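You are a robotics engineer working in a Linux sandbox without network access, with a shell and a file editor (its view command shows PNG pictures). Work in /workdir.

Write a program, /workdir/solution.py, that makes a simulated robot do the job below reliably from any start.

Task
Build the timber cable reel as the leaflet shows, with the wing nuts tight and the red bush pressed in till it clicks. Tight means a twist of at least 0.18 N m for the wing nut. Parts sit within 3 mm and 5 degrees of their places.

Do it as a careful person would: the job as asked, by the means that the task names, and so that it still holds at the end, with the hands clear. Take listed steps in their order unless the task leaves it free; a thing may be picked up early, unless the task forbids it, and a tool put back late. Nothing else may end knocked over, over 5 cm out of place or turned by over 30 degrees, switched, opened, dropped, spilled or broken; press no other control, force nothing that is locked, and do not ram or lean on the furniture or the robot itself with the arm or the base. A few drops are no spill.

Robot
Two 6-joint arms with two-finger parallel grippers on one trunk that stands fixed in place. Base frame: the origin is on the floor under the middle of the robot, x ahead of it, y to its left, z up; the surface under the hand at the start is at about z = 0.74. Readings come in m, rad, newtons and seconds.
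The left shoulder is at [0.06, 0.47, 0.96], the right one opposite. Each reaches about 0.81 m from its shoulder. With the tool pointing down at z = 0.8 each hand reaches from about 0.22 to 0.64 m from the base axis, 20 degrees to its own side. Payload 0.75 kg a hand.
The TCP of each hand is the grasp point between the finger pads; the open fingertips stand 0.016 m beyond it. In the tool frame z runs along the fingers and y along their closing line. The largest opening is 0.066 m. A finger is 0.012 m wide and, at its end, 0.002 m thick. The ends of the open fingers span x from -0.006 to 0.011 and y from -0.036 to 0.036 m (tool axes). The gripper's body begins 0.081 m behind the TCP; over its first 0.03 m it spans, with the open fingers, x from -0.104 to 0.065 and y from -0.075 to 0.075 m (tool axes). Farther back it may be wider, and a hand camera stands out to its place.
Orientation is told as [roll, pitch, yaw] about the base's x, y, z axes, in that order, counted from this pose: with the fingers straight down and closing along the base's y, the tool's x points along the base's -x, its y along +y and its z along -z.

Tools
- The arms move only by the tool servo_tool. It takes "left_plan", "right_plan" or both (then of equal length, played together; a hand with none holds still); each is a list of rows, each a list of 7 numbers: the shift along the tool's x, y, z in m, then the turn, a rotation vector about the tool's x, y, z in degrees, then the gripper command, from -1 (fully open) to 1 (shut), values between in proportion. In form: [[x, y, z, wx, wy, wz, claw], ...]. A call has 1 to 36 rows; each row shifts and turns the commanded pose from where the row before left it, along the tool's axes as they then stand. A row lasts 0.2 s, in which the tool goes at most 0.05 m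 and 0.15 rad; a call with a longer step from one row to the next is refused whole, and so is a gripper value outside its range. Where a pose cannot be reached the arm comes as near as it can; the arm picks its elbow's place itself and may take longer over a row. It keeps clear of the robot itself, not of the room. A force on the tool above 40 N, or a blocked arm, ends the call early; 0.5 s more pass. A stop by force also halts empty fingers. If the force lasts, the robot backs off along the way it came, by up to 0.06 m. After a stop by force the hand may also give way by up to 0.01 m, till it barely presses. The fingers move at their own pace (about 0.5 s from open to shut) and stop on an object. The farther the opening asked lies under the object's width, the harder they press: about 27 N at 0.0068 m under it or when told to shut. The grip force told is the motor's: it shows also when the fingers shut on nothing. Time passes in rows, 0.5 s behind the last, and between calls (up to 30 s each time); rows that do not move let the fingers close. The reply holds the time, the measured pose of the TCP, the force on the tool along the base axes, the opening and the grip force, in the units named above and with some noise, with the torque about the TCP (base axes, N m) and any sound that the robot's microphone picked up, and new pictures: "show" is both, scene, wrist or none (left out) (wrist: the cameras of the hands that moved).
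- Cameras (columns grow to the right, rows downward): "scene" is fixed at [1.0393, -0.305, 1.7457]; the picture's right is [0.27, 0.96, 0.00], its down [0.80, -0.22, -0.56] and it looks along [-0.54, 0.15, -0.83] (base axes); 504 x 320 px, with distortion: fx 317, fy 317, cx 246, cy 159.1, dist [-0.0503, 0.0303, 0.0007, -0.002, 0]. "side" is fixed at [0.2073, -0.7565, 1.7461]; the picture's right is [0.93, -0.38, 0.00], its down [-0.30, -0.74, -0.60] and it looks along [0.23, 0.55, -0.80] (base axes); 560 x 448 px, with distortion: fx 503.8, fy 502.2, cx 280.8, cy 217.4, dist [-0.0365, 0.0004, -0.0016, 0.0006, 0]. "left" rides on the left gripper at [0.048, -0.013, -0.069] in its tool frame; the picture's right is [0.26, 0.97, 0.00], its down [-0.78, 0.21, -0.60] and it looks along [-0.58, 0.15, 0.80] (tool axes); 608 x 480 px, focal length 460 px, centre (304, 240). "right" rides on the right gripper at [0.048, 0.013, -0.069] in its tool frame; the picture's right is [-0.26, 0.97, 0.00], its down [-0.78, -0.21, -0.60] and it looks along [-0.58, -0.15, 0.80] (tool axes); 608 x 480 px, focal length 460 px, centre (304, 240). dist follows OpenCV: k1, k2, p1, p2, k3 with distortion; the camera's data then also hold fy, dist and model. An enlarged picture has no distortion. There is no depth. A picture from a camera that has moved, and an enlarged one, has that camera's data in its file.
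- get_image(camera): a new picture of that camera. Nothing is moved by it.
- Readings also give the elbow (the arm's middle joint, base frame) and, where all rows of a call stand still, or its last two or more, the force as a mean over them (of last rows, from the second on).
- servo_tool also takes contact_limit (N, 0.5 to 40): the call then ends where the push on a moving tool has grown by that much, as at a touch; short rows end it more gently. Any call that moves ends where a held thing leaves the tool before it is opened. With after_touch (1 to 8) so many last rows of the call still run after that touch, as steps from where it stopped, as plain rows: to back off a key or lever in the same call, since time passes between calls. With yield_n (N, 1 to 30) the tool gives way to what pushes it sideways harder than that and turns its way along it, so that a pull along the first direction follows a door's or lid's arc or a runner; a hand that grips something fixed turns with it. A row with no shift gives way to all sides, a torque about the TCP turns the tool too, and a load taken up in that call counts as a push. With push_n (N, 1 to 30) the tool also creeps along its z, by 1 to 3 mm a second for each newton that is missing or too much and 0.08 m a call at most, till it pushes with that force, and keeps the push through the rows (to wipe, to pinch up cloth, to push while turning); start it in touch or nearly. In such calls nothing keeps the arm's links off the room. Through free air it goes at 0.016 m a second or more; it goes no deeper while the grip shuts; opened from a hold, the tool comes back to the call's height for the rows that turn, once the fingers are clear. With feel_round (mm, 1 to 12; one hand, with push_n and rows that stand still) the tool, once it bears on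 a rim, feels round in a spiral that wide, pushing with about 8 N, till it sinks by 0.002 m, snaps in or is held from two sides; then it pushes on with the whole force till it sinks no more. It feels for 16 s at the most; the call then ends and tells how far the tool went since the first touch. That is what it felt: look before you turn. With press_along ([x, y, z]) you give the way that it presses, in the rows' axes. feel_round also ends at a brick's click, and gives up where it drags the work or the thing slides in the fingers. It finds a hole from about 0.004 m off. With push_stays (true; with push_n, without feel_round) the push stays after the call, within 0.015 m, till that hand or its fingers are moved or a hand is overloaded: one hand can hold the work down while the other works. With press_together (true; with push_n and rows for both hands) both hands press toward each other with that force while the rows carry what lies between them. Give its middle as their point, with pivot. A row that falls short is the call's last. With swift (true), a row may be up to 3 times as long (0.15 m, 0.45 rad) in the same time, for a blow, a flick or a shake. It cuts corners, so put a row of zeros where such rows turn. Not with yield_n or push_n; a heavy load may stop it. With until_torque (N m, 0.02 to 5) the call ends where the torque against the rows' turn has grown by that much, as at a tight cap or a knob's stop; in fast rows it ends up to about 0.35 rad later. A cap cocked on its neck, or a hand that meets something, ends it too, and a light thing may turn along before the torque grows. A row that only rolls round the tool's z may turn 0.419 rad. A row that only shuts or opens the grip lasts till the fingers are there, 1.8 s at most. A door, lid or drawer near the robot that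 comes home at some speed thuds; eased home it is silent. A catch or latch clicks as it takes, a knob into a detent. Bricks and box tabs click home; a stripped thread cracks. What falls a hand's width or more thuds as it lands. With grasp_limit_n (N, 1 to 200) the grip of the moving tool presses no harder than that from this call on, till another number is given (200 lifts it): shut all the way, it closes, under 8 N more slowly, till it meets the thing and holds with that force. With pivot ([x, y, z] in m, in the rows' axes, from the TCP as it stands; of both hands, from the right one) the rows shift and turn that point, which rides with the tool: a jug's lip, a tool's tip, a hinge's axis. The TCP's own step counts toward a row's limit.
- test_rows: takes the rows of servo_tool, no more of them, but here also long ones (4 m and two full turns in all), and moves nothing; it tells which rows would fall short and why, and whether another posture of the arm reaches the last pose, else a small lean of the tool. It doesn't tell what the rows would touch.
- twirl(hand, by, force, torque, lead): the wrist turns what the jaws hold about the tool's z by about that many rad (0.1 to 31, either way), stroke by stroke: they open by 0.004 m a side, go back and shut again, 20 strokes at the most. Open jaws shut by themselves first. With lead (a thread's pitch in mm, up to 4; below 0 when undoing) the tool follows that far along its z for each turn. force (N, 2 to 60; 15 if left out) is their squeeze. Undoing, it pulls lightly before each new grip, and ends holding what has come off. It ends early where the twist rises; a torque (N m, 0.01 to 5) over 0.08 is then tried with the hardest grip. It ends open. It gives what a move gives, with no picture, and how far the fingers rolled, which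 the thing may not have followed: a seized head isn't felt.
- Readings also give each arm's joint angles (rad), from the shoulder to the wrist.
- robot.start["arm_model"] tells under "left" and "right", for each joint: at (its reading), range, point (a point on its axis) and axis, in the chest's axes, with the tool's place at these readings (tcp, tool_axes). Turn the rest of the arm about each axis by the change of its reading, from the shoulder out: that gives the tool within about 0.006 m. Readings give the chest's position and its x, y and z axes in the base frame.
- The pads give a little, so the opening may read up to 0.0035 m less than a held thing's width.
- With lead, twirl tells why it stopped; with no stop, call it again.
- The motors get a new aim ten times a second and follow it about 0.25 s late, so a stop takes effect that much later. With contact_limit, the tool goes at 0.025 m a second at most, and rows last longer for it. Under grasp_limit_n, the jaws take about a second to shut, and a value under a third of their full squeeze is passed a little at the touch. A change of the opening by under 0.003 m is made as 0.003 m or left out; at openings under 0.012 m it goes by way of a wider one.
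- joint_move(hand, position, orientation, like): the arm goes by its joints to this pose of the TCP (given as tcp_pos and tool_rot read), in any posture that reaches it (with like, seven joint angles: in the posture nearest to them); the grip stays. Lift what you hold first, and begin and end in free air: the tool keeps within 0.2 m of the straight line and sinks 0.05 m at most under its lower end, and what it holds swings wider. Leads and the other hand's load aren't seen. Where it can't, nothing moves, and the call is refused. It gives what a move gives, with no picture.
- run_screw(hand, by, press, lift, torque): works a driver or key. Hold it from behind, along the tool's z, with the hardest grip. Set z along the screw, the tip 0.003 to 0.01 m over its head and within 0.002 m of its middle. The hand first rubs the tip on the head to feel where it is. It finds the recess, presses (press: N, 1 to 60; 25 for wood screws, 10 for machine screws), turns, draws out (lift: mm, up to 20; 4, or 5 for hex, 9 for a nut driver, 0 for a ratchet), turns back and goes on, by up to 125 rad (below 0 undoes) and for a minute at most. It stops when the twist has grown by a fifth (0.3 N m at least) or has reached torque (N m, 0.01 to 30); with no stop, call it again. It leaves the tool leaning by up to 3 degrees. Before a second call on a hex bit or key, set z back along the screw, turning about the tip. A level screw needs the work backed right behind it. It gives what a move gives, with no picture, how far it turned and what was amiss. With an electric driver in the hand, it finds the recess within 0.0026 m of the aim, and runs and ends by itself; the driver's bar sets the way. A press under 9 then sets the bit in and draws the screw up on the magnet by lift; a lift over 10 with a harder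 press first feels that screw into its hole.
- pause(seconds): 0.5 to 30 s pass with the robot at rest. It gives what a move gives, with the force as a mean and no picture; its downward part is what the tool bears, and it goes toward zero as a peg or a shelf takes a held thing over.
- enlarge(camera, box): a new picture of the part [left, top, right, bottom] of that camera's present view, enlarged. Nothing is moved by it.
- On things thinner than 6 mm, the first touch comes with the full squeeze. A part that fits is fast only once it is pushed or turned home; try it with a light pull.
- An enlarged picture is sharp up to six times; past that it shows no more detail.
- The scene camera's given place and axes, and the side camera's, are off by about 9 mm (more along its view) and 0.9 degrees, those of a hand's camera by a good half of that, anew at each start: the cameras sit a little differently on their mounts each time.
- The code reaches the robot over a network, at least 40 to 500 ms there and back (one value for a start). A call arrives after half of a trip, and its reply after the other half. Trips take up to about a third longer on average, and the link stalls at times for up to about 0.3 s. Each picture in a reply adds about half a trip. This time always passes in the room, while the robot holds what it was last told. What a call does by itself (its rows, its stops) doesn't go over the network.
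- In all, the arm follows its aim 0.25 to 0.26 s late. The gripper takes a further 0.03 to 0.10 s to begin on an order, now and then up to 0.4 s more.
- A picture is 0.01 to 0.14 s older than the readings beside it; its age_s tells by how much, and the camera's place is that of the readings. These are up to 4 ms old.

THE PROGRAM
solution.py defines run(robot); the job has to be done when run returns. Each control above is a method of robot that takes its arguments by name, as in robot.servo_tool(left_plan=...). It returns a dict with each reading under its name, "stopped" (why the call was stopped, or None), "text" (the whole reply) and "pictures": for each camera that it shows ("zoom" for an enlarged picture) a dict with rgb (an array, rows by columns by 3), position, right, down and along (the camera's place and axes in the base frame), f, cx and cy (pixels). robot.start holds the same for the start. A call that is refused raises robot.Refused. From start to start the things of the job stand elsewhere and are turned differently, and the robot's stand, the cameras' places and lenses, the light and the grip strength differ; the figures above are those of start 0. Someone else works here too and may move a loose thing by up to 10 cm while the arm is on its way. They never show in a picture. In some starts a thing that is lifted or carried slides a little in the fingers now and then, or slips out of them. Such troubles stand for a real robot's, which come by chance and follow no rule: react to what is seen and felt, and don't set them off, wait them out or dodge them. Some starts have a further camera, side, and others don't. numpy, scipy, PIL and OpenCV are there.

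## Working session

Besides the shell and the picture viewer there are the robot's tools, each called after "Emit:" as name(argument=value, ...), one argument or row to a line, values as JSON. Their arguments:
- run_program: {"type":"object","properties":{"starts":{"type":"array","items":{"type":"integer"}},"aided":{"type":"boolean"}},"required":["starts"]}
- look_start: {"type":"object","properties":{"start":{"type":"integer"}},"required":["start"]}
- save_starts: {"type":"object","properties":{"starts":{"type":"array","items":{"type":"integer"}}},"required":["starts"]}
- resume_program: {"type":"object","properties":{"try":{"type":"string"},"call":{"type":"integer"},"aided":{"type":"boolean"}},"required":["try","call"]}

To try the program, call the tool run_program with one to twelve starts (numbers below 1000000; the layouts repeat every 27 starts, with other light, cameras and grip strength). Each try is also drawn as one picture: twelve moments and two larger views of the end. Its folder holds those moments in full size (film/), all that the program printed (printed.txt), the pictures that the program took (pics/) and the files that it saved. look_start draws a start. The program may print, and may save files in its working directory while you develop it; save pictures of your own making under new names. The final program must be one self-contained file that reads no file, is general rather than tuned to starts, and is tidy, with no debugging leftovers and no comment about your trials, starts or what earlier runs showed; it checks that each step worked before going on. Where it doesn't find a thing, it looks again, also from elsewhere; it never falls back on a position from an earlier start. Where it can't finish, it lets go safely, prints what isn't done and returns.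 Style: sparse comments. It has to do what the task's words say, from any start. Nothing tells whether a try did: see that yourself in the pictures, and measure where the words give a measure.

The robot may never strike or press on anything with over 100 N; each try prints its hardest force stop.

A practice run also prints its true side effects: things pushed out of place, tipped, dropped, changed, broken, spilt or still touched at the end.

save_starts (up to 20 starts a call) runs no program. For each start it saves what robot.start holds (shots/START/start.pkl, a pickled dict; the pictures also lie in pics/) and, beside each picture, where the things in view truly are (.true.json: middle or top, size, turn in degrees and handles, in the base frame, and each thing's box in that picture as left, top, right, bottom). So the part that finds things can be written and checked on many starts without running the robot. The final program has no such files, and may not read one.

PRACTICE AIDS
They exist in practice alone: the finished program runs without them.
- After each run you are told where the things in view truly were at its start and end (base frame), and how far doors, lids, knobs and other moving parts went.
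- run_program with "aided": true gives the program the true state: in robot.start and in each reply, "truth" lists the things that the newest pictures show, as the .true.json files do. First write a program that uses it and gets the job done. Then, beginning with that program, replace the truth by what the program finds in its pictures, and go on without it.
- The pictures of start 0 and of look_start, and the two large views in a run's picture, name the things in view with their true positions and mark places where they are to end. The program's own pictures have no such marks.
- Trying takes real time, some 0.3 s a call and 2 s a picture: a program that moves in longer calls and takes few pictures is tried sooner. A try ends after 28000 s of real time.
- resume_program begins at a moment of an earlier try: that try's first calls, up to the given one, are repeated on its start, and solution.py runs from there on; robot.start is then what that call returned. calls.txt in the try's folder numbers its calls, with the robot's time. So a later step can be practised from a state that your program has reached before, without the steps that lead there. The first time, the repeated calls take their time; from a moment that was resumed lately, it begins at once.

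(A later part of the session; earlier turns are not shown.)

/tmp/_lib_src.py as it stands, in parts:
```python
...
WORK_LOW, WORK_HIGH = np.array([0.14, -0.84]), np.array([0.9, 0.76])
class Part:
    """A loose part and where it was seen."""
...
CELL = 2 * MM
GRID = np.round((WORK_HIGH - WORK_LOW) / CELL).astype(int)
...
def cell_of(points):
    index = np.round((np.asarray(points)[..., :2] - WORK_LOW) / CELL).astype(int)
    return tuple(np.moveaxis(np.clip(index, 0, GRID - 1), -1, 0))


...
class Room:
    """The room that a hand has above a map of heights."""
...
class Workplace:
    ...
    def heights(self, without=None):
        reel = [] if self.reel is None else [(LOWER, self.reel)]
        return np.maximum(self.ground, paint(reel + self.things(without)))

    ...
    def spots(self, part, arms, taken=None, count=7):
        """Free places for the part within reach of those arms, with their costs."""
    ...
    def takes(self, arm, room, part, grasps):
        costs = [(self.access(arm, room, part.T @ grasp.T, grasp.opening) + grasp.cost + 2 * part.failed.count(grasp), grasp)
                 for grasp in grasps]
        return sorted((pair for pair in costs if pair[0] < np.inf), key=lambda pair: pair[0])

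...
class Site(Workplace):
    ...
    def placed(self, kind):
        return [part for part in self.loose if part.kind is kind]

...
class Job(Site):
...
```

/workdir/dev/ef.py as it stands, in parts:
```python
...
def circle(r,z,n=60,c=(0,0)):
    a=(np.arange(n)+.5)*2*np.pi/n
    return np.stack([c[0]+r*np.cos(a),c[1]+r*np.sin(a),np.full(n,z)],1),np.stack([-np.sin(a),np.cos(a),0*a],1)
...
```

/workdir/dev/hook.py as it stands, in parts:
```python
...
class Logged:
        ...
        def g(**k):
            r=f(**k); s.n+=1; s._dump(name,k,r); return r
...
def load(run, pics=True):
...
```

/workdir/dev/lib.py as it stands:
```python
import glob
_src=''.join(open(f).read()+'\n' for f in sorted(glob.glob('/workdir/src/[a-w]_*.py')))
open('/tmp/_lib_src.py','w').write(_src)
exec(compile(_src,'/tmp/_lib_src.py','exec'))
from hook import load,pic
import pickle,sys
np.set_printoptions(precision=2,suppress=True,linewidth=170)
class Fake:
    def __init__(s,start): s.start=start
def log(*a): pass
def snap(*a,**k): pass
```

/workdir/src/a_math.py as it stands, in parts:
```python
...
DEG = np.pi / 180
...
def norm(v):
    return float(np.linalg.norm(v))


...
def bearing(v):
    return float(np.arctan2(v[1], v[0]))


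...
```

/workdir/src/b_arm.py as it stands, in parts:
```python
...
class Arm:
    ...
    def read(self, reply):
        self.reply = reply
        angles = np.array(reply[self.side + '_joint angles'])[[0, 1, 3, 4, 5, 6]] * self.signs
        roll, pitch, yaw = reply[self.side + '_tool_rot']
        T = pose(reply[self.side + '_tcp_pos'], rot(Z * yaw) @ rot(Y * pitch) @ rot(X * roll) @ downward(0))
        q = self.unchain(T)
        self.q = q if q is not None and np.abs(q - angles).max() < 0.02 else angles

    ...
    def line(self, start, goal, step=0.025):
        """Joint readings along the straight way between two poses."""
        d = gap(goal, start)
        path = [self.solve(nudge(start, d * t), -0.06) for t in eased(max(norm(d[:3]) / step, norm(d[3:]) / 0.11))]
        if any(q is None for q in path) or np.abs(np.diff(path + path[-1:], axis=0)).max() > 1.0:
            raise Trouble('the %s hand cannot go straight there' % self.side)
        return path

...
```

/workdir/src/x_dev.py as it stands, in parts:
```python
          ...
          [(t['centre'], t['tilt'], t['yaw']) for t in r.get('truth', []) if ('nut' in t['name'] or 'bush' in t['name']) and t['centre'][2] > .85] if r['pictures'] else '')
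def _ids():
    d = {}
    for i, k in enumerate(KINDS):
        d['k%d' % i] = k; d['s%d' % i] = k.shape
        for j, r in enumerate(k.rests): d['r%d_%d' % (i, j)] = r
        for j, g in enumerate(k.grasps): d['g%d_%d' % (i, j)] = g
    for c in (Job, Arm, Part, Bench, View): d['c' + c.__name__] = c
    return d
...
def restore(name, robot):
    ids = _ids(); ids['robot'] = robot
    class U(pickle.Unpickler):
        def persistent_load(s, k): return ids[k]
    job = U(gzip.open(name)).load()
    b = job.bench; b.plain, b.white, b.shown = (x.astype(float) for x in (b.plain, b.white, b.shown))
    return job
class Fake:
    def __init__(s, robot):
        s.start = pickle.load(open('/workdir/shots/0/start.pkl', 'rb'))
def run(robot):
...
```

```bash
cd /workdir; cat src/i_job.py
```

```text
# ---------------------------------------------------------------- building

SEATS = {TUBE: [flat(0, 0, FLOOR)],
         STAVE: [flat(0, 0, FLOOR, a) @ pose(X * 72.5 * MM) for a in np.arange(22.5, 360, 45) * DEG],
         UPPER: [UPPER_SEAT],
         WASHER: [pose(rod + Z * DECK) for rod in RODS],
         NUT: [pose(rod + Z * (DECK + 4 * MM)) for rod in RODS],
         BUSH: [flat(0, 0, DECK + 8.5 * MM)]}

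PATIENCE = 24
FIRST_TURN, WRIST_END, LEAD = 5.0, 2.7, PITCH / (2 * np.pi)


class Job(Site):
    def empty_seats(self, kind):
        return [seat for seat in SEATS[kind]
                if not any(other is kind and norm(at(taken) - at(seat)) < 0.01 for other, taken in self.built)]

    def next_seat(self, kind):
        """The far seats first, so that the last and tightest one is nearest to the arm."""
        def way_round(seat):
            return (bearing(at(self.reel @ seat) - at(self.reel)) - bearing(self.right.base - at(self.reel)) - 0.4) % (2 * np.pi)
        return min(self.empty_seats(kind), key=way_round)

    def fetch(self, kind, seat, turns, leaning, opening=None, grasps=None):
        """Takes such a part in the right hand, for the seat under one of those turns; None if it is only brought nearer."""
        parts = sorted(self.placed(kind), key=lambda part: norm(part.middle - self.right.base) + 0.1 * len(part.failed))
        if not parts:
            return self.search(kind)
        goals = [(0, self.reel @ seat @ flat(0, 0, 0, turn)) for turn in turns]
        grasps = [grasp for grasp in grasps or kind.grasps if grasp.tilt < leaning]
        cost, grasp, goal = self.best_move(self.right, parts[0], grasps, goals, leaning, opening)
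        log('fetch', kind.name, round(cost, 2))
        if cost > 3 + parts[0].hops:
            return self.shift(parts[0])
        seat = inv(self.reel) @ goal
        self.pick(self.right, parts[0], grasp)
        return seat

    def aim(self, seat):
        """The tool's pose that seats the held part, by a look at both the part and the reel."""
        arm = self.right
        view = arm.look()
        held = self.see_held(arm, view)
        return self.sight_reel(view, [held]) @ seat @ inv(arm.held)

    def insert(self, goal, depth, beyond=5 * MM, least=None):
        """Lines the part up over an opening that deep and lowers it in. True if it went home."""
        arm, foot = self.right, at(self.right.held)
        entry = moved(goal, Z * (depth - 1 * MM))
        arm.line_up(entry, foot)
        level = put(entry, foot)[2]
        entered = arm.dip(foot, level - 5 * MM, 8 * MM) < level - 2.5 * MM
        left = arm.press(goal, beyond, 0.005) if entered else depth
        log('  insert', entered, gap(arm.tool @ arm.held, goal @ arm.held) * 1e3)
        self.check_hold(arm)
        if left > (least or 3.5 * MM):
            arm.glide(moved(arm.tool, Z * (depth + 6 * MM - arm.tool[2, 3] + goal[2, 3])), 0.01)
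        return left <= (least or 3.5 * MM)

    def approach(self, seat, offset, aim=None):
        """Takes the held part near its seat and aims from there."""
        arm = self.right
        for last in (False, True):
            self.go(arm, moved(self.reel @ seat @ inv(arm.held), offset), rest=1, show='wrist')
            try:
                return (aim or self.aim)(seat)
            except Moved:
                if last:
                    raise
                self.find_reel()

    def lower_in(self, seat, offset, depth, aim=None, **options):
        arm = self.right
        goal = self.approach(seat, offset, aim)
        for attempt in range(4):
            if self.insert(moved(goal, heading(attempt * 2.4) * (attempt > 1) * 1.5 * MM), depth, **options):
                return
            arm.glide(moved(goal, offset), 0.015, rest=1, show='wrist')
            goal = (aim or self.aim)(seat)
        raise Trouble('the %s does not go in' % arm.part.kind.name)

    def leave(self, seat, room=6 * MM):
        arm, part = self.right, self.right.part
        self.check_hold(arm)
        self.let_go(arm, room)
        self.record(part, seat)

    def record(self, part, seat):
        """Counts the part as built, and checks that it sits in its seat."""
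        arm = self.right
        self.loose.remove(part)
        self.built.append((part.kind, seat))
        arm.opening = OPENING
        arm.follow([arm.q], rest=2, show='wrist')
        self.confirm(self.built[-1], arm.look())

    def sits(self, view, entry):
        """Whether this picture shows the built part in its seat."""
        kind, seat = entry
        reel = self.see_reel(view)
        if reel is None or kind is UPPER:
            return reel is not None and lean_of(reel) < 0.03 and abs(reel[2, 3] - BENCH) < 3.5 * MM
        built, self.built = self.built, [other for other in self.built if other is not entry]
        seen = self.see(view, Part(kind, reel @ seat, kind.rests[0]), 2 * MM)
        self.built = built
        if seen is None:
            return False
        miss = gap(seen @ pose(kind.middle), reel @ seat @ pose(kind.middle))
        log('  sits', kind.name, miss * 1e3)
        return norm(miss[:2]) < 3 * MM and abs(miss[2]) < 3.5 * MM

    def confirm(self, entry, view):
        """Checks a built part in that picture, and if need be from other sides."""
        kind, seat = entry
        if self.sits(view, entry):
            return
        for turn in (0, 1.2, -1.2):
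            view = self.view_of(self.right, put(self.reel @ seat, kind.middle), 0.22, turn)
            if view and self.sits(view, entry):
                return
        self.find_reel()
        self.built = [other for other in self.built if other is not entry]
        raise Lost(Part(kind, self.reel @ seat, kind.rests[0]), at(self.reel @ seat))

    def inspect(self, kinds):
        """Checks that the built parts of those kinds are all still in their seats."""
        self.find_reel()
        view = self.view_of(self.right, at(self.reel) + Z * DECK, 0.26) or self.right.look()
        for entry in list(self.built):
            if entry[0] in kinds:
                self.confirm(entry, view)

    def fit_tube(self, seat):
        seat = self.fetch(TUBE, seat, TURNS, 0.6)
        if seat is not None:
            self.lower_in(seat, Z * 0.03, PLY - FLOOR)
            self.leave(seat)

    def fit_stave(self, seat):
        seat = self.fetch(STAVE, seat, [0], 0.55, 0.025)
        if seat is not None:
            self.lower_in(seat, Z * 0.022 + (self.reel @ seat)[:3, 0] * 0.014, PLY - FLOOR)
            self.leave(seat, 4 * MM)

    def aim_from_aside(self, seat):
        """Like aim, but the flange hides the reel from its own hand's camera, so the left one looks."""
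        arm = self.right
        self.see_held(arm, arm.look())
        view = self.view_of(self.left, at(self.reel) + Z * 0.07, 0.36, lean=0.6, beside=True)
        if view is None:
            return self.reel @ seat @ inv(arm.held)
        held = arm.tool @ arm.held
        fit = Fit([view], UPPER.shape, held, [4 * MM, 4 * MM, 3 * MM, 0.02, 0.02, 0.02], (10, 6, 3, 2))
        reel = self.see_reel(view, [(UPPER.shape, fit.T)])
        log('  aside', round(fit.share, 2), fit.seen, gap(fit.T, held) * 1e3)
        snap('aside', view, [(UPPER.shape, fit.T)])
        if reel is None:
            raise Moved()
        if fit.share > 0.6:
            self.reel = moved(self.reel, (at(reel @ seat) - at(fit.T) - at(self.reel) + at(held)) * (1, 1, 0))
        return self.reel @ seat @ inv(arm.held)

    def fit_upper(self, seat):
        self.inspect([TUBE, STAVE])
        seat = self.fetch(UPPER, seat, np.arange(4) * np.pi / 2, 0.6)
        if seat is not None:
            depth = ROD_TOP - seat[2, 3]
            self.lower_in(seat, Z * (depth + 0.014), depth, self.aim_from_aside, beyond=10 * MM)
            self.leave(seat)

    def fit_washer(self, seat):
        seat = self.fetch(WASHER, seat, TURNS, 0.2)
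        if seat is not None:
            self.lower_in(seat, Z * 0.04, ROD_TOP - DECK, beyond=3 * MM)
            self.leave(seat)

    def start_nut(self, seat):
        """Sets the held nut on its rod and turns it till a light pull no longer lifts it."""
        arm = self.right
        seats = [moved(seat, Z * THREAD) @ flat(0, 0, 0, turn) for turn in TURNS]
        seat = min(seats, key=lambda seat: abs(arm.unchain(self.reel @ seat @ inv(arm.held))[5] + FIRST_TURN / 2))
        for _ in range(4):
            goal, foot = self.approach(seat, Z * 0.025), at(arm.held)
            arm.line_up(goal, foot)
            height = arm.dip(foot, put(goal, foot)[2] - 2.5 * MM, 0)
            log('  on rod', (height - put(goal, foot)[2]) * 1e3, foot * 1e3)
            arm.roll(FIRST_TURN, 0.3, until_torque=0.2)
            rep('started', arm)
            self.check_hold(arm)
            start, height = arm.q, put(arm.tool, foot)[2]
            arm.follow([arm.dipped(foot, height + 8 * MM)], bearing_on=True)
            rep('pulled', arm)
            if put(arm.tool, foot)[2] < height + 3 * MM:
                arm.follow([start], lead=0)
                return flat(*at(seat)[:2], seat[2, 3] - FIRST_TURN * LEAD, yaw_of(inv(self.reel) @ arm.tool @ arm.held))
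            arm.glide(moved(arm.tool, Z * 0.015), 0.01)
        raise Trouble('the wing nut does not take the thread')

    def fit_nut(self, seat):
        if self.fetch(NUT, seat, TURNS, 0.1, grasps=BY_BARREL) is not None:
            nut = self.right.part
            nut.begun, nut.failed = self.start_nut(seat), []
            nut.T = self.let_go(self.right)

    def by_wings(self, nut):
        """The tool's pose on the nut's wing tips that leaves the wrist the longest stroke."""
        poses = [nut.T @ flat(0, 0, 0, turn) @ BY_WINGS.T for turn in (0, np.pi)]
        return min(poses, key=lambda T: (self.right.unchain(T)[5] + WRIST_END) % (2 * np.pi))

    def wind(self, nut):
        """Runs a started nut down by its wing tips, stroke by stroke, till it is tight."""
        arm, drags = self.right, [0.06]
        seat = min(SEATS[NUT], key=lambda seat: norm(at(seat) - at(nut.begun)))
        nut.T, arm.opening = self.reel @ nut.begun, BY_WINGS.opening
        self.go(arm, self.by_wings(nut) @ BACK, rest=1, show='wrist')
        view = arm.look()
        nut.T = self.sight_reel(view) @ nut.begun
        for stroke in range(24):
            seen = self.see(view, nut, 4 * MM)
            if seen is None:
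                self.doubt(nut, 'the wing nut is not seen on its rod')
            nut.T = nut.seated(seen, BENCH + max(nut.begun[2, 3], seat[2, 3]))
            goal = min((nut.T @ flat(0, 0, 0, turn) @ BY_WINGS.T for turn in (0, np.pi)), key=lambda T: norm(gap(T, arm.tool)))
            if not stroke:
                arm.glide(goal, 0.015)
            arm.settle(goal, within=1.3 * MM, upright=1.8 * MM, tries=4)
            arm.grip(0)
            rep('shut', arm)
            start, tight = arm.q[5], False
            if abs(arm.width - BY_WINGS.width + 1.5 * MM) < 2 * MM:
                if arm.roll(WRIST_END - start, 0.2, until_torque=0.15):
                    drags.append(arm.twist)
                else:
                    tight = self.tighten() - np.median(drags) > 0.21
                rep('turned %.1f' % ((nut.begun[2, 3] - seat[2, 3]) * 1e3), arm)
            nut.T = nut.T @ flat(0, 0, (start - arm.q[5]) * LEAD, start - arm.q[5])
            nut.begun = flat(*at(seat)[:2], nut.T[2, 3] - BENCH, yaw_of(inv(self.reel) @ nut.T))
            arm.grip(BY_WINGS.opening)
            if tight:
                arm.glide(arm.raised(arm.tool @ BACK, 0), 0.015)
                return self.record(nut, flat(*at(seat), yaw_of(nut.begun)))
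            arm.roll(arm.unchain(self.by_wings(nut))[5] - arm.bend(arm.q)[5] - arm.q[5], show='wrist')
            view = arm.look()
        raise Trouble('the wing nut does not come tight')

    def tighten(self):
        """Turns on in small steps, till finger-tight or the fingers slip; gives the twist that was reached."""
        arm, twists = self.right, [0.0] * 3
        width, best = arm.width, 0.0
        while len(twists) < 16 and arm.q[5] < WRIST_END + 0.1 and arm.width > width - 0.5 * MM and best < 0.36:
            arm.roll(0.04)
            twists.append(arm.twist)
            best = max(best, np.mean(twists[-3:]))
        log('  tighten', twists, best)
        return best

    def fit_bush(self, seat):
        seat = self.fetch(BUSH, seat, TURNS, 0.3)
        if seat is not None:
            bush, self.right.clicked = self.right.part, False
            self.lower_in(seat, Z * 0.035, SPIGOT, beyond=2 * MM, least=4.5 * MM)
            self.check_hold(self.right)
            bush.begun, bush.failed = seat, []
            bush.T = self.let_go(self.right)

    def press_home(self, bush):
        """Presses on the bush's collar with the fingertips, harder and harder till it clicks."""
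        arm, room = self.right, Room(self.heights(bush))
        if not arm.clicked:
            bush.T, arm.opening = self.reel @ bush.begun, ON_COLLAR[0].opening
            grasp = min(ON_COLLAR, key=lambda grasp: self.access(arm, room, bush.T @ grasp.T, grasp.opening))
            self.go(arm, bush.T @ grasp.T @ BACK, rest=1, show='wrist')
            view = arm.look()
            bush.T = self.sight_reel(view) @ bush.begun
            seen = self.see(view, bush, 4 * MM)
            if seen is None or norm((at(seen) - at(bush.T))[:2]) > 4 * MM:
                self.doubt(bush, 'the bush is not seen in the hub')
            goal = bush.T @ grasp.T
            arm.line_up(moved(goal, Z * 4 * MM), np.array([PAD, 0, TIP]))
            q = arm.solve(goal, -0.06)
            for beyond in np.arange(0, 39, 6) * MM:
                going = arm.follow([arm.borne_down(q, beyond)], rest=2, bearing_on=True)
                rep('press %d' % (beyond * 1e3), arm)
                if arm.clicked or not going or arm.tool[2, 3] < goal[2, 3] - 5 * MM:
                    break
            arm.follow([arm.q], lead=0)
            arm.glide(goal @ BACK, 0.015)
            if not arm.clicked:
                raise Trouble('the bush does not click')
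        self.record(bush, bush.begun)

    def doubt(self, part, why):
        """Gives a half-fitted part up for lost once it has been missed a few times."""
        part.failed.append(why)
        raise Lost(part, part.middle) if len(part.failed) > 2 else Trouble(why)

    def search(self, kind, place=None):
        """Looks for missing parts of that kind, lying in any way: first near that place, then all over."""
        levels = [0, 7 * MM, PLY] + [DECK] * self.decked
        rounds = [(arm, target, turn) for turn in (0, 0.9, -0.9) for arm in self.arms for target in self.lookouts(arm)]
        if place is not None:
            arm = min(self.arms, key=lambda arm: norm(place - arm.base))
            rounds = [(arm, np.r_[place[:2], BENCH], turn) for turn in (0, 0.9)] + sorted(
                rounds, key=lambda look: norm(look[1] - place) + abs(look[2]))
        for arm, target, turn in rounds:
            view = self.view_of(arm, target, 0.38, turn)
            if view:
                found = find_parts([view], kind, kind.rests, BENCH + np.array(levels), None, self.on_reel(self.reel))
                self.enter(self.supported(part) for part in found)
                if not self.missing(kind):
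                    return
        if not self.placed(kind):
            raise Trouble('a %s cannot be found' % kind.name)

    def supported(self, part):
        """The part, put on the level of what lies under it."""
        flanges = [(Shape(1).bulk(cylinder(RIM_RADIUS, 0, DECK if self.decked else PLY)), self.reel)]
        flanges += [(Shape(1).bulk(cylinder(RIM_RADIUS, 0, PLY)), other.T) for other in self.placed(UPPER)]
        level = np.maximum(np.minimum(self.ground, 8 * MM), paint(flanges))[cell_of(part.middle)]
        log('  supported', part.T[2, 3] - part.rest.T[2, 3] - BENCH, level)
        part.T = part.seated(part.T, BENCH + level)
        return part

    def step(self):
        """Does the next piece of the job. False once nothing is left."""
        if self.top is None:
            self.survey()
            return True
        if not self.built and norm((at(self.reel) - self.right.base)[:2]) > WITHIN_REACH:
            self.bring_near()
            return True
        for part in self.loose:
            if part.begun is not None:
                (self.wind if part.kind is NUT else self.press_home)(part)
                return True
        steps = self.fit_tube, self.fit_stave, self.fit_upper, self.fit_washer, self.fit_nut, self.fit_bush
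        for kind, fit in zip(KINDS, steps):
            if self.empty_seats(kind):
                fit(self.next_seat(kind))
                return True
        self.inspect([UPPER, NUT, BUSH])
        return False

    def put_away(self, arm):
        """Sets down what the hand holds, at a free place."""
        part, room = arm.part, Room(self.heights(arm.part))
        goals = [(cost + (rest is not part.kind.rests[0]), flat(*spot, yaw) @ rest.T, rest)
                 for cost, spot in self.spots(part, {arm}) for yaw in TURNS for rest in {part.kind.rests[0], part.rest}]
        goals = [(cost + self.access(arm, room, goal @ inv(arm.held), arm.grasp.opening), goal, rest) for cost, goal, rest in goals]
        cost, goal, rest = min(goals, key=lambda goal: goal[0], default=[np.inf] * 3)
        if cost == np.inf:
            raise Trouble('there is no room to set the %s down' % part.kind.name)
        self.set_down(arm, goal, rest)

    def withdraw(self, arm):
        if arm.part is None and not arm.parked:
            arm.grip(min(max(arm.width + 0.012, arm.opening), OPENING))
            arm.glide(arm.raised(arm.tool @ BACK, 0), 0.015)

    def recover(self, trouble):
        """Gets the hands clear and finds out how things stand."""
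        for arm in self.arms:
            self.withdraw(arm)
        if isinstance(trouble, Lost) and trouble.part in self.loose:
            self.loose.remove(trouble.part)
        if isinstance(trouble, Moved):
            self.find_reel()
        for arm in self.arms:
            if arm.part is not None:
                self.put_away(arm)
        if isinstance(trouble, Lost):
            self.search(trouble.part.kind, trouble.place)

    def work(self):
        """Goes on till the reel is built, or till many steps in a row have brought it no further."""
        trouble, most, idle = None, 0, 0
        while idle < PATIENCE:
            try:
                if trouble:
                    self.recover(trouble)
                    trouble = None
                if not self.step():
                    return None
            except (Trouble, self.robot.Refused) as error:
                log('TROUBLE', repr(error))
                print(DEV['robot'].n, error)
                trouble = error
            most, idle = max(most, len(self.built)), (idle + 1) * (len(self.built) <= most)
        return trouble or Trouble('no step brings the job any further')

    def finish(self):
        """Lets go of anything held and takes the hands clear."""
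        for action in (self.lay_down, self.withdraw, self.park):
            for arm in self.arms:
                with contextlib.suppress(Trouble, self.robot.Refused):
                    action(arm)

    def lay_down(self, arm):
        if arm.part is not None:
            try:
                self.put_away(arm)
            finally:
                if arm.part is not None:
                    cargo = put(arm.tool @ arm.held, arm.part.kind.skin)
                    arm.touch_down(moved(arm.tool, -Z * Room(self.heights(arm.part)).over(cargo, 2)))
                    self.let_go(arm)

    def undone(self):
        left = [(len(self.empty_seats(kind)), kind.name) for kind in KINDS]
        return ', '.join('%d x %s' % pair for pair in left if pair[0]) or 'the last check'
```

```bash
cd /workdir; for s in 1 2 5 8 9 10 12 14; do echo "== $s"; grep -n TROUBLE runs/023_start$s/dbg.txt | awk '{$2=""; print}' | uniq -f1 -c | head -14; tail -1 runs/023_start$s/dbg.txt; done; ls shots/5/pics; cat dev/sn.py dev/tt.py dev/hook.py
```

```text
== 1
      1 78:94  TROUBLE Trouble('the tube does not go in')
      5 377:489  TROUBLE Trouble('a stave cannot be found')
      6 622:684  TROUBLE Trouble('no hand can move the stave')
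     12 643:695  TROUBLE Trouble('the right hand cannot rise there')
706 1988 TROUBLE Trouble('the right hand cannot rise there')
== 2
      1 107:122  TROUBLE Trouble('the stave does not go in')
      1 200:255  TROUBLE Moved('the reel was lost from sight')
      3 502:625  TROUBLE Lost('the wing nut was lost from sight')
      4 556:660  TROUBLE Trouble('no hand can move the wing nut')
     17 569:667  TROUBLE Trouble('the right hand cannot rise there')
683 1311 TROUBLE Trouble('the right hand cannot rise there')
== 5
      2 6:8  TROUBLE Trouble('the right hand finds no free way')
      1 346:411  TROUBLE Trouble('the fingers do not get round the washer')
      1 511:655  TROUBLE Lost('the wing nut was lost from sight')
      1 523:660  TROUBLE Trouble('the right hand cannot go straight there')
      7 601:773  TROUBLE Trouble('no hand can move the wing nut')
     17 626:786  TROUBLE Trouble('the right hand cannot rise there')
802 1665 TROUBLE Trouble('the right hand cannot rise there')
== 8
     24 13:21  TROUBLE Trouble('the right hand finds no free way')
550 1486 TROUBLE Trouble('the right hand finds no free way')
== 9
      1 112:131  TROUBLE Lost('the stave was lost from sight')
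      1 170:201  TROUBLE Trouble('the stave does not go in')
      1 442:542  TROUBLE Trouble('the washer has turned in the fingers')
     23 443:542  TROUBLE Trouble('there is no room to set the washer down')
544 1154   touch 3.0 [-0.6  0.8  3.9  3.7  1.7 -3.7]
== 10
      3 107:119  TROUBLE Trouble('the stave does not go in')
      2 243:309  TROUBLE Lost('the stave was lost from sight')
      1 460:572  TROUBLE Lost('the washer was lost from sight')
      2 500:618  TROUBLE Trouble('the fingers do not get round the washer')
      2 523:645  TROUBLE Trouble('the right arm was stopped on its way')
      2 534:654  TROUBLE Trouble('the fingers do not get round the washer')
      1 587:718  TROUBLE Trouble('the right arm was stopped on its way')
      2 594:726  TROUBLE Trouble('the fingers do not get round the washer')
      2 633:774  TROUBLE Trouble('the right arm was stopped on its way')
      9 642:779  TROUBLE Trouble('no hand can move the wing nut')
     12 675:796  TROUBLE Trouble('the right hand cannot rise there')
807 1467 TROUBLE Trouble('the right hand cannot rise there')
== 12
      1 64:55  TROUBLE Lost('the wing nut was lost from sight')
      6 472:547  TROUBLE Trouble('no hand can move the wing nut')
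     18 493:558  TROUBLE Trouble('the right hand cannot rise there')
575 1072 TROUBLE Trouble('the right hand cannot rise there')
== 14
      1 99:116  TROUBLE Trouble('the tube does not go in')
      1 515:634  TROUBLE Trouble('the wing nut has turned in the fingers')
      7 647:829  TROUBLE Trouble('no hand can move the wing nut')
     17 672:842  TROUBLE Trouble('the right hand cannot rise there')
858 1517 TROUBLE Trouble('the right hand cannot rise there')
000_left.json
000_left.png
000_left.true.json
000_right.json
000_right.png
000_right.true.json
000_scene.json
000_scene.png
000_scene.true.json
000_side.json
000_side.png
000_side.true.json
import sys,glob,cv2,numpy as np
run=sys.argv[1]; ims=[]
for a in sys.argv[2:]:
    for f in sorted(glob.glob(f'/workdir/runs/{run}/snaps/{int(a.split("_")[0]):04d}_{a.split("_")[1] if "_" in a else "*"}.jpg')): ims.append(cv2.imread(f))
n=len(ims); c=1 if n==1 else 2 if n<=4 else 3
if n>1: ims=[cv2.resize(i,None,fx=.8 if n<=4 else .6,fy=.8 if n<=4 else .6,interpolation=cv2.INTER_AREA) for i in ims]
while len(ims)%c: ims.append(ims[0]*0)
cv2.imwrite('/workdir/v/a.png',np.vstack([np.hstack(ims[i:i+c]) for i in range(0,len(ims),c)]))
from lib import *
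L=load(sys.argv[1]); names=sys.argv[2].split(','); lo,hi=int(sys.argv[3]),int(sys.argv[4])
for n,name,k,r in L:
    if lo<=n<=hi and r.get('truth') and r['pictures']:
        for t in r['truth']:
            if any(x in t['name'] for x in names): print(n,{a:b for a,b in t.items() if a not in('box','boxes','size','handles')})
import pickle, time
class Logged:
    """Wraps the robot and logs every call."""
    def __init__(s, robot, n0=0):
        s._r=robot; s.start=robot.start; s.Refused=robot.Refused; s.n=n0; s._f=open('log.pkl','wb'); s.t0=time.time(); s.npic=0
        s._dump('start',{},robot.start)
    def _dump(s,name,k,r):
        s.last=r; s.clock=r.get('clock',getattr(s,'clock',0))
        q={a:b for a,b in r.items() if a!='pictures'}
        q['pictures']={c:{a:b for a,b in p.items() if a!='rgb'} for c,p in r.get('pictures',{}).items()}
        for c in q['pictures']: q['pictures'][c]['sum']=int(r['pictures'][c]['rgb'][::7,::7].sum()); s.npic+=1
        pickle.dump((s.n,name,k,q),s._f); s._f.flush()
    def __getattr__(s,name):
        f=getattr(s._r,name)
        def g(**k):
            r=f(**k); s.n+=1; s._dump(name,k,r); return r
        return g
def load(run, pics=True):
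    import glob, cv2, os, json, numpy as np
    d=run if '/' in run else '/workdir/runs/'+run
    L=[]
    with open(d+'/log.pkl','rb') as f:
        while True:
            try: L.append(pickle.load(f))
            except EOFError: break
    files={}
    for j in sorted(glob.glob(d+'/pics/*.json'),key=lambda x:int(os.path.basename(x).split('_')[0])):
        if j.endswith('true.json'): continue
        files.setdefault(os.path.basename(j).split('_')[1][:-5],[]).append((j[:-5]+'.png',json.load(open(j))))
    for n,name,k,r in L:
        for c,p in r['pictures'].items():
            fl=files.get(c,[])
            for i,(fn,js) in enumerate(fl):
                if np.allclose(js['position'],p['position'],atol=1e-6) and abs(js['cx']-p['cx'])<.06 and abs(js.get('age_s',0)-p.get('age_s',0))<1e-6:
                    p['file']=fn; del fl[:i+1]; break
    return L
def pic(p):
    import cv2
    q=dict(p); q['rgb']=cv2.imread(p['file'])[...,::-1].copy(); return q
```

View /workdir/runs/023_start5/film.png

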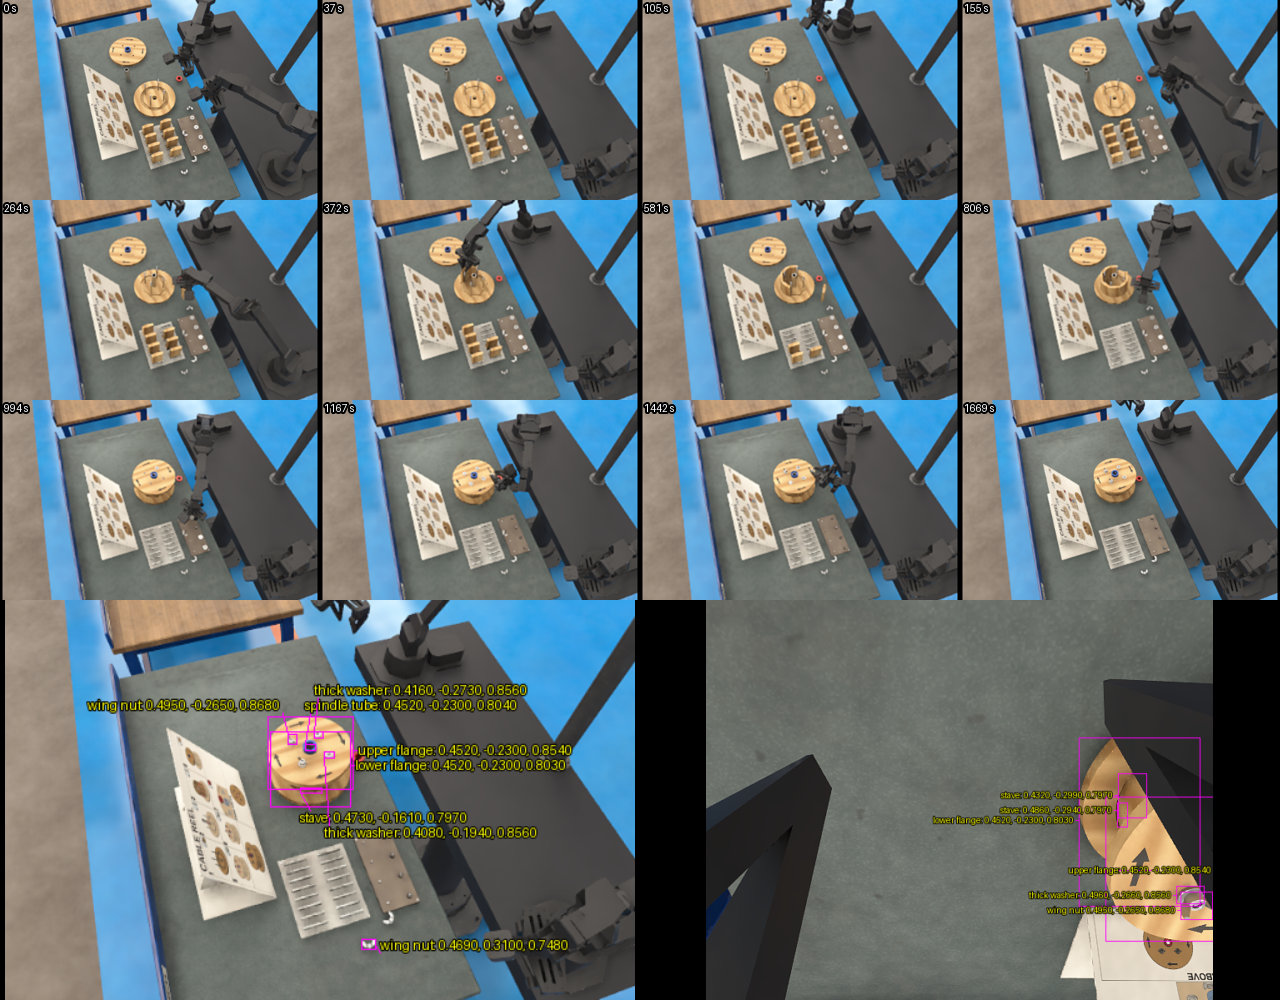

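```bash
cd /workdir; cat dev/lib.py dev/ed.py; for s in 2 5 10 12 14; do echo "== $s"; grep -E "found wing|shift wing|fetch wing|pick .* wing|TROUBLE|^[0-9]+ [0-9]+ set " runs/023_start$s/dbg.txt | grep -v "cannot rise" | awk '/wing/{f=1} f' | grep -vE " set (left|right) .*XX" | tail -22 | cut -c1-170; done
```

```text
import glob
_src=''.join(open(f).read()+'\n' for f in sorted(glob.glob('/workdir/src/[a-w]_*.py')))
open('/tmp/_lib_src.py','w').write(_src)
exec(compile(_src,'/tmp/_lib_src.py','exec'))
from hook import load,pic
import pickle,sys
np.set_printoptions(precision=2,suppress=True,linewidth=170)
class Fake:
    def __init__(s,start): s.start=start
def log(*a): pass
def snap(*a,**k): pass
def edit(p,*pairs):
    p='/workdir/src/'+p; s=open(p).read()
    for a,b in zip(pairs[::2],pairs[1::2]):
        if isinstance(a,tuple):
            i=s.index(a[0]); j=s.index(a[1],i+1) if a[1] else len(s); s=s[:i]+b+s[j:]
        else:
            assert s.count(a)==1,(s.count(a),a); s=s.replace(a,b)
    open(p,'w').write(s)
== 2
648 1215   found wing nut 0.67 [486.3 252.7 748. ] 1 False
648 1215   found wing nut 0.46 [610.8 215.2 748. ] 1 False
652 1236   found wing nut 0.43 [238.5 233.6 748. ] 1 False
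654 1252   found wing nut 0.33 [ 397.4 -184.2  862. ] 1 True
655 1261   found wing nut 0.43 [ 401.7 -243.8  862. ] 1 True
655 1261 fetch wing nut inf
655 1261 shift wing nut [('right', np.float64(2.1)), ('right', np.float64(2.35))]
655 1261 pick right wing nut [ 395.  -251.9  862. ] tilt 75 q [ 0.6  0.5  1.5 -0.1  1.4 -0.3]
657 1270 TROUBLE Lost('the wing nut was lost from sight')
660 1275   found wing nut 0.46 [ 398.6 -240.9  862. ] 1 True
660 1275 fetch wing nut inf
660 1275 shift wing nut [('right', inf), ('right', inf)]
660 1275 TROUBLE Trouble('no hand can move the wing nut')
662 1283 fetch wing nut inf
662 1283 shift wing nut [('right', inf), ('right', inf)]
662 1283 TROUBLE Trouble('no hand can move the wing nut')
664 1286 fetch wing nut inf
664 1286 shift wing nut [('right', inf), ('right', inf)]
664 1286 TROUBLE Trouble('no hand can move the wing nut')
666 1289 fetch wing nut inf
666 1289 shift wing nut [('right', inf), ('right', inf)]
666 1289 TROUBLE Trouble('no hand can move the wing nut')
== 5
690 1449 pick right wing nut [ 362.6 -206.2  854. ] tilt 0 q [ 0.7  0.3  1.8  0.   1.  -0.2]
773 1619 fetch wing nut inf
773 1619 shift wing nut [('left', inf), ('left', inf)]
773 1619 TROUBLE Trouble('no hand can move the wing nut')
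775 1623 fetch wing nut inf
775 1623 shift wing nut [('left', inf), ('left', inf)]
775 1623 TROUBLE Trouble('no hand can move the wing nut')
777 1626 fetch wing nut inf
777 1626 shift wing nut [('left', inf), ('left', inf)]
777 1626 TROUBLE Trouble('no hand can move the wing nut')
779 1629 fetch wing nut inf
779 1629 shift wing nut [('left', inf), ('left', inf)]
779 1629 TROUBLE Trouble('no hand can move the wing nut')
781 1632 fetch wing nut inf
781 1632 shift wing nut [('left', inf), ('left', inf)]
781 1632 TROUBLE Trouble('no hand can move the wing nut')
783 1636 fetch wing nut inf
783 1636 shift wing nut [('left', inf), ('left', inf)]
783 1636 TROUBLE Trouble('no hand can move the wing nut')
785 1640 fetch wing nut inf
785 1640 shift wing nut [('left', inf), ('left', inf)]
785 1640 TROUBLE Trouble('no hand can move the wing nut')
== 10
781 1428 TROUBLE Trouble('no hand can move the wing nut')
783 1431 fetch wing nut inf
783 1431 shift wing nut [('right', inf), ('right', inf), ('left', inf), ('left', inf)]
783 1431 TROUBLE Trouble('no hand can move the wing nut')
785 1434 fetch wing nut inf
785 1434 shift wing nut [('right', inf), ('right', inf), ('left', inf), ('left', inf)]
785 1434 TROUBLE Trouble('no hand can move the wing nut')
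787 1437 fetch wing nut inf
787 1437 shift wing nut [('right', inf), ('right', inf), ('left', inf), ('left', inf)]
787 1437 TROUBLE Trouble('no hand can move the wing nut')
789 1441 fetch wing nut inf
789 1441 shift wing nut [('right', inf), ('right', inf), ('left', inf), ('left', inf)]
789 1441 TROUBLE Trouble('no hand can move the wing nut')
791 1444 fetch wing nut inf
791 1444 shift wing nut [('right', inf), ('right', inf), ('left', inf), ('left', inf)]
791 1444 TROUBLE Trouble('no hand can move the wing nut')
793 1447 fetch wing nut inf
793 1447 shift wing nut [('right', inf), ('right', inf), ('left', inf), ('left', inf)]
793 1447 TROUBLE Trouble('no hand can move the wing nut')
795 1450 fetch wing nut inf
795 1450 shift wing nut [('right', inf), ('right', inf), ('left', inf), ('left', inf)]
795 1450 TROUBLE Trouble('no hand can move the wing nut')
== 12
356 728 set left [322. -46. 740.] q [-0.9  1.   0.7 -0.5  1.5 -1.4]
438 880 set left [304. -34. 740.] q [-1.1  1.   1.   0.   1.2 -0.1]
474 933 set left [304. -34. 740.] q [-1.1  1.   0.9  0.   1.2 -0.1]
510 986 set left [304. -34. 740.] q [-1.1  1.   1.   0.   1.2 -0.1]
547 1035 fetch wing nut inf
547 1035 shift wing nut [('right', inf), ('right', inf), ('left', inf), ('left', inf)]
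547 1035 TROUBLE Trouble('no hand can move the wing nut')
549 1038 fetch wing nut inf
549 1038 shift wing nut [('right', inf), ('right', inf), ('left', inf), ('left', inf)]
549 1038 TROUBLE Trouble('no hand can move the wing nut')
551 1041 fetch wing nut inf
551 1041 shift wing nut [('right', inf), ('right', inf), ('left', inf), ('left', inf)]
551 1041 TROUBLE Trouble('no hand can move the wing nut')
553 1044 fetch wing nut inf
553 1044 shift wing nut [('right', inf), ('right', inf), ('left', inf), ('left', inf)]
553 1044 TROUBLE Trouble('no hand can move the wing nut')
555 1047 fetch wing nut inf
555 1047 shift wing nut [('right', inf), ('right', inf), ('left', inf), ('left', inf)]
555 1047 TROUBLE Trouble('no hand can move the wing nut')
557 1051 fetch wing nut inf
557 1051 shift wing nut [('right', inf), ('right', inf), ('left', inf), ('left', inf)]
557 1051 TROUBLE Trouble('no hand can move the wing nut')
== 14
752 1340 pick right wing nut [293.8 -30.5 854. ] tilt 0 q [ 1.1  0.6  1.3  0.   1.2 -1.6]
829 1480 fetch wing nut inf
829 1480 shift wing nut [('left', inf), ('left', inf)]
829 1480 TROUBLE Trouble('no hand can move the wing nut')
831 1483 fetch wing nut inf
831 1483 shift wing nut [('left', inf), ('left', inf)]
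831 1483 TROUBLE Trouble('no hand can move the wing nut')
833 1486 fetch wing nut inf
833 1486 shift wing nut [('left', inf), ('left', inf)]
833 1486 TROUBLE Trouble('no hand can move the wing nut')
835 1488 fetch wing nut inf
835 1488 shift wing nut [('left', inf), ('left', inf)]
835 1488 TROUBLE Trouble('no hand can move the wing nut')
837 1491 fetch wing nut inf
837 1491 shift wing nut [('left', inf), ('left', inf)]
837 1491 TROUBLE Trouble('no hand can move the wing nut')
839 1494 fetch wing nut inf
839 1494 shift wing nut [('left', inf), ('left', inf)]
839 1494 TROUBLE Trouble('no hand can move the wing nut')
841 1497 fetch wing nut inf
841 1497 shift wing nut [('left', inf), ('left', inf)]
841 1497 TROUBLE Trouble('no hand can move the wing nut')
```

```bash
cd /workdir; cat > dev/off.py <<'EOF'
from lib import *
import gzip,os,time
_x=open('/workdir/src/x_dev.py').read()
exec(_x[_x.index('def _ids'):_x.index('class Fake')])
class Rob:
    class Refused(Exception): pass
    def __init__(s): s.start=pickle.load(open('/workdir/shots/0/start.pkl','rb'))
def ck(run,call):
    fs=sorted(glob.glob('/workdir/runs/%s/ck/*.pkl'%run))
    f=[f for f in fs if int(os.path.basename(f)[:4])<=call][-1]
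    r=Rob(); job=restore(f,r)
    for k,v in Job(r).__dict__.items(): job.__dict__.setdefault(k,v)
    for p in job.loose:
        for k,v in Part(p.kind,p.T,p.rest).__dict__.items(): p.__dict__.setdefault(k,v)
    return job
def draw(job,marks=(),scale=1.4):
    h=job.heights()
    im=np.zeros(tuple(GRID)+(3,),np.uint8); im[job.top]=(70,110,70)
    im[h>0]=cv2.applyColorMap(np.clip(np.sqrt(h/0.34)*255,0,255).astype(np.uint8),cv2.COLORMAP_JET)[h>0]
    def px(p): c=cell_of(p); return int(c[1]),int(c[0])
    for a in job.arms:
        for r in (.4,.5,.58): cv2.circle(im,(int((a.base[1]-WORK_LOW[1])/CELL),int((a.base[0]-WORK_LOW[0])/CELL)),int(r/CELL),(200,200,200),1)
    for m in marks: cv2.circle(im,px(m),3,(255,0,255),-1)
    for p in job.loose:
        if p.kind is NUT: cv2.line(im,px(p.middle),px(p.middle+p.T[:3,2]*.03),(255,255,255),1)
    return cv2.resize(im[::-1,::-1],None,fx=scale,fy=scale,interpolation=cv2.INTER_NEAREST)
EOF
cat > dev/t1.py <<'EOF'
from off import *
ims=[]
for run,c in (('023_start5',773),('023_start12',547),('023_start14',829),('023_start10',781)):
    job=ck(run,c); 
    parts=sorted(job.placed(NUT),key=lambda part: norm(part.middle - job.right.base) + 0.1 * len(part.failed))
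    print(run)
    for part in parts:
        room=Room(job.heights(part))
        print(' ',part.middle*1e3,NUT.rests.index(part.rest),'up',round(bearing(part.T[:3,2])/DEG),[(a.side,round(norm((part.middle-a.base)[:2]),2),round(bearing(part.middle-a.base)/DEG),[(round(g.tilt/DEG),round(c,1)) for c,g in job.takes(a,room,part,NUT.grasps)][:6]) for a in job.arms])
    sp=job.spots(parts[0],set(job.arms)); print('  spots',[(round(c,1),s*1e3) for c,s in sp])
    ims.append(draw(job,[s for c,s in sp],0.8))
cv2.imwrite('/workdir/v/a.png',np.vstack([np.hstack(ims[:2]),np.hstack(ims[2:])]))
EOF
cd dev; python3 t1.py
```

```text
023_start5
  [400.95 260.65 748.  ] 1 up -50 [('right', 0.81, 65, []), ('left', 0.4, -32, [])]
  [475.84 307.44 748.  ] 1 up -96 [('right', 0.88, 62, []), ('left', 0.45, -21, [(90, np.float64(0.0)), (90, np.float64(0.1)), (75, np.float64(0.1)), (105, np.float64(0.1)), (105, np.float64(0.1)), (75, np.float64(0.2))])]
  spots [(0.3, array([312., -38., 740.])), (0.5, array([308., -68., 740.])), (0.5, array([338., -54., 740.])), (0.7, array([312., -98., 740.])), (0.8, array([340., -84., 740.])), (0.8, array([360., -32., 740.])), (0.8, array([296., -12., 740.]))]
023_start12
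  [ 297.23 -233.92  748.  ] 1 up -44 [('right', 0.33, 45, []), ('left', 0.74, -71, [])]
  [425.59  56.8  748.  ] 1 up -9 [('right', 0.64, 55, []), ('left', 0.55, -49, [(90, np.float64(1.1)), (90, np.float64(1.2)), (105, np.float64(1.3)), (105, np.float64(1.4))])]
  [402.29 339.6  748.  ] 1 up -134 [('right', 0.88, 67, []), ('left', 0.37, -21, [(90, np.float64(0.0)), (90, np.float64(0.1)), (105, np.float64(0.1)), (75, np.float64(0.1)), (75, np.float64(0.2)), (105, np.float64(0.2))])]
  [467.28 321.19 748.  ] 1 up 149 [('right', 0.89, 63, []), ('left', 0.43, -20, [(90, np.float64(0.0)), (105, np.float64(0.1)), (75, np.float64(0.6)), (90, np.float64(1.0)), (105, np.float64(1.1)), (75, np.float64(1.6))])]
  spots [(0.3, array([310., -38., 740.])), (0.5, array([306., -68., 740.])), (0.5, array([336., -54., 740.])), (0.6, array([306., -98., 740.])), (0.7, array([334., -84., 740.])), (0.7, array([362., -70., 740.])), (0.8, array([362., -38., 740.]))]
023_start14
  [572.69 155.83 748.  ] 1 up 56 [('right', 0.81, 51, []), ('left', 0.6, -32, [])]
  [660.79 359.21 748.  ] 1 up 110 [('right', 1.02, 54, []), ('left', 0.61, -10, [(75, np.float64(0.1)), (60, np.float64(0.3)), (60, np.float64(0.3)), (45, np.float64(0.7)), (75, np.float64(1.1)), (75, np.float64(1.1))])]
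  spots [(0.3, array([296., -32., 854.])), (0.3, array([270., -50., 854.])), (0.4, array([250., -74., 854.])), (0.5, array([ 238., -104.,  854.])), (0.5, array([326., -26., 854.])), (0.7, array([248.,  28., 740.])), (0.7, array([ 240., -134.,  854.]))]
023_start10
  [593.5  -63.96 748.  ] 1 up -21 [('right', 0.67, 37, []), ('left', 0.75, -45, [])]
  [337.4  149.91 756.  ] 1 up 1 [('right', 0.68, 66, []), ('left', 0.42, -49, [(105, np.float64(0.3)), (90, np.float64(1.0)), (90, np.float64(1.0)), (75, np.float64(1.1)), (75, np.float64(1.1)), (105, np.float64(1.1))])]
  [250.61 -29.57 748.  ] 1 up -165 [('right', 0.48, 67, [(90, np.float64(0.1)), (75, np.float64(0.1)), (75, np.float64(0.1)), (90, np.float64(0.2)), (45, np.float64(0.9)), (105, np.float64(1.0))]), ('left', 0.53, -69, [(90, np.float64(0.1)), (75, np.float64(0.1)), (75, np.float64(0.1)), (90, np.float64(0.2)), (45, np.float64(0.7)), (105, np.float64(0.9))])]
  [571.11 297.48 748.  ] 1 up 53 [('right', 0.92, 56, []), ('left', 0.54, -19, [(90, np.float64(0.0)), (90, np.float64(0.1)), (75, np.float64(0.1)), (105, np.float64(0.1)), (105, np.float64(0.1)), (75, np.float64(0.2))])]
  spots [(0.7, array([346., -96., 854.])), (0.7, array([376., -84., 854.])), (0.7, array([316., -28., 740.])), (0.7, array([ 322., -118.,  854.])), (0.8, array([ 306., -144.,  854.])), (1.0, array([292.,  -8., 740.])), (1.0, array([406., -84., 854.]))]
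```

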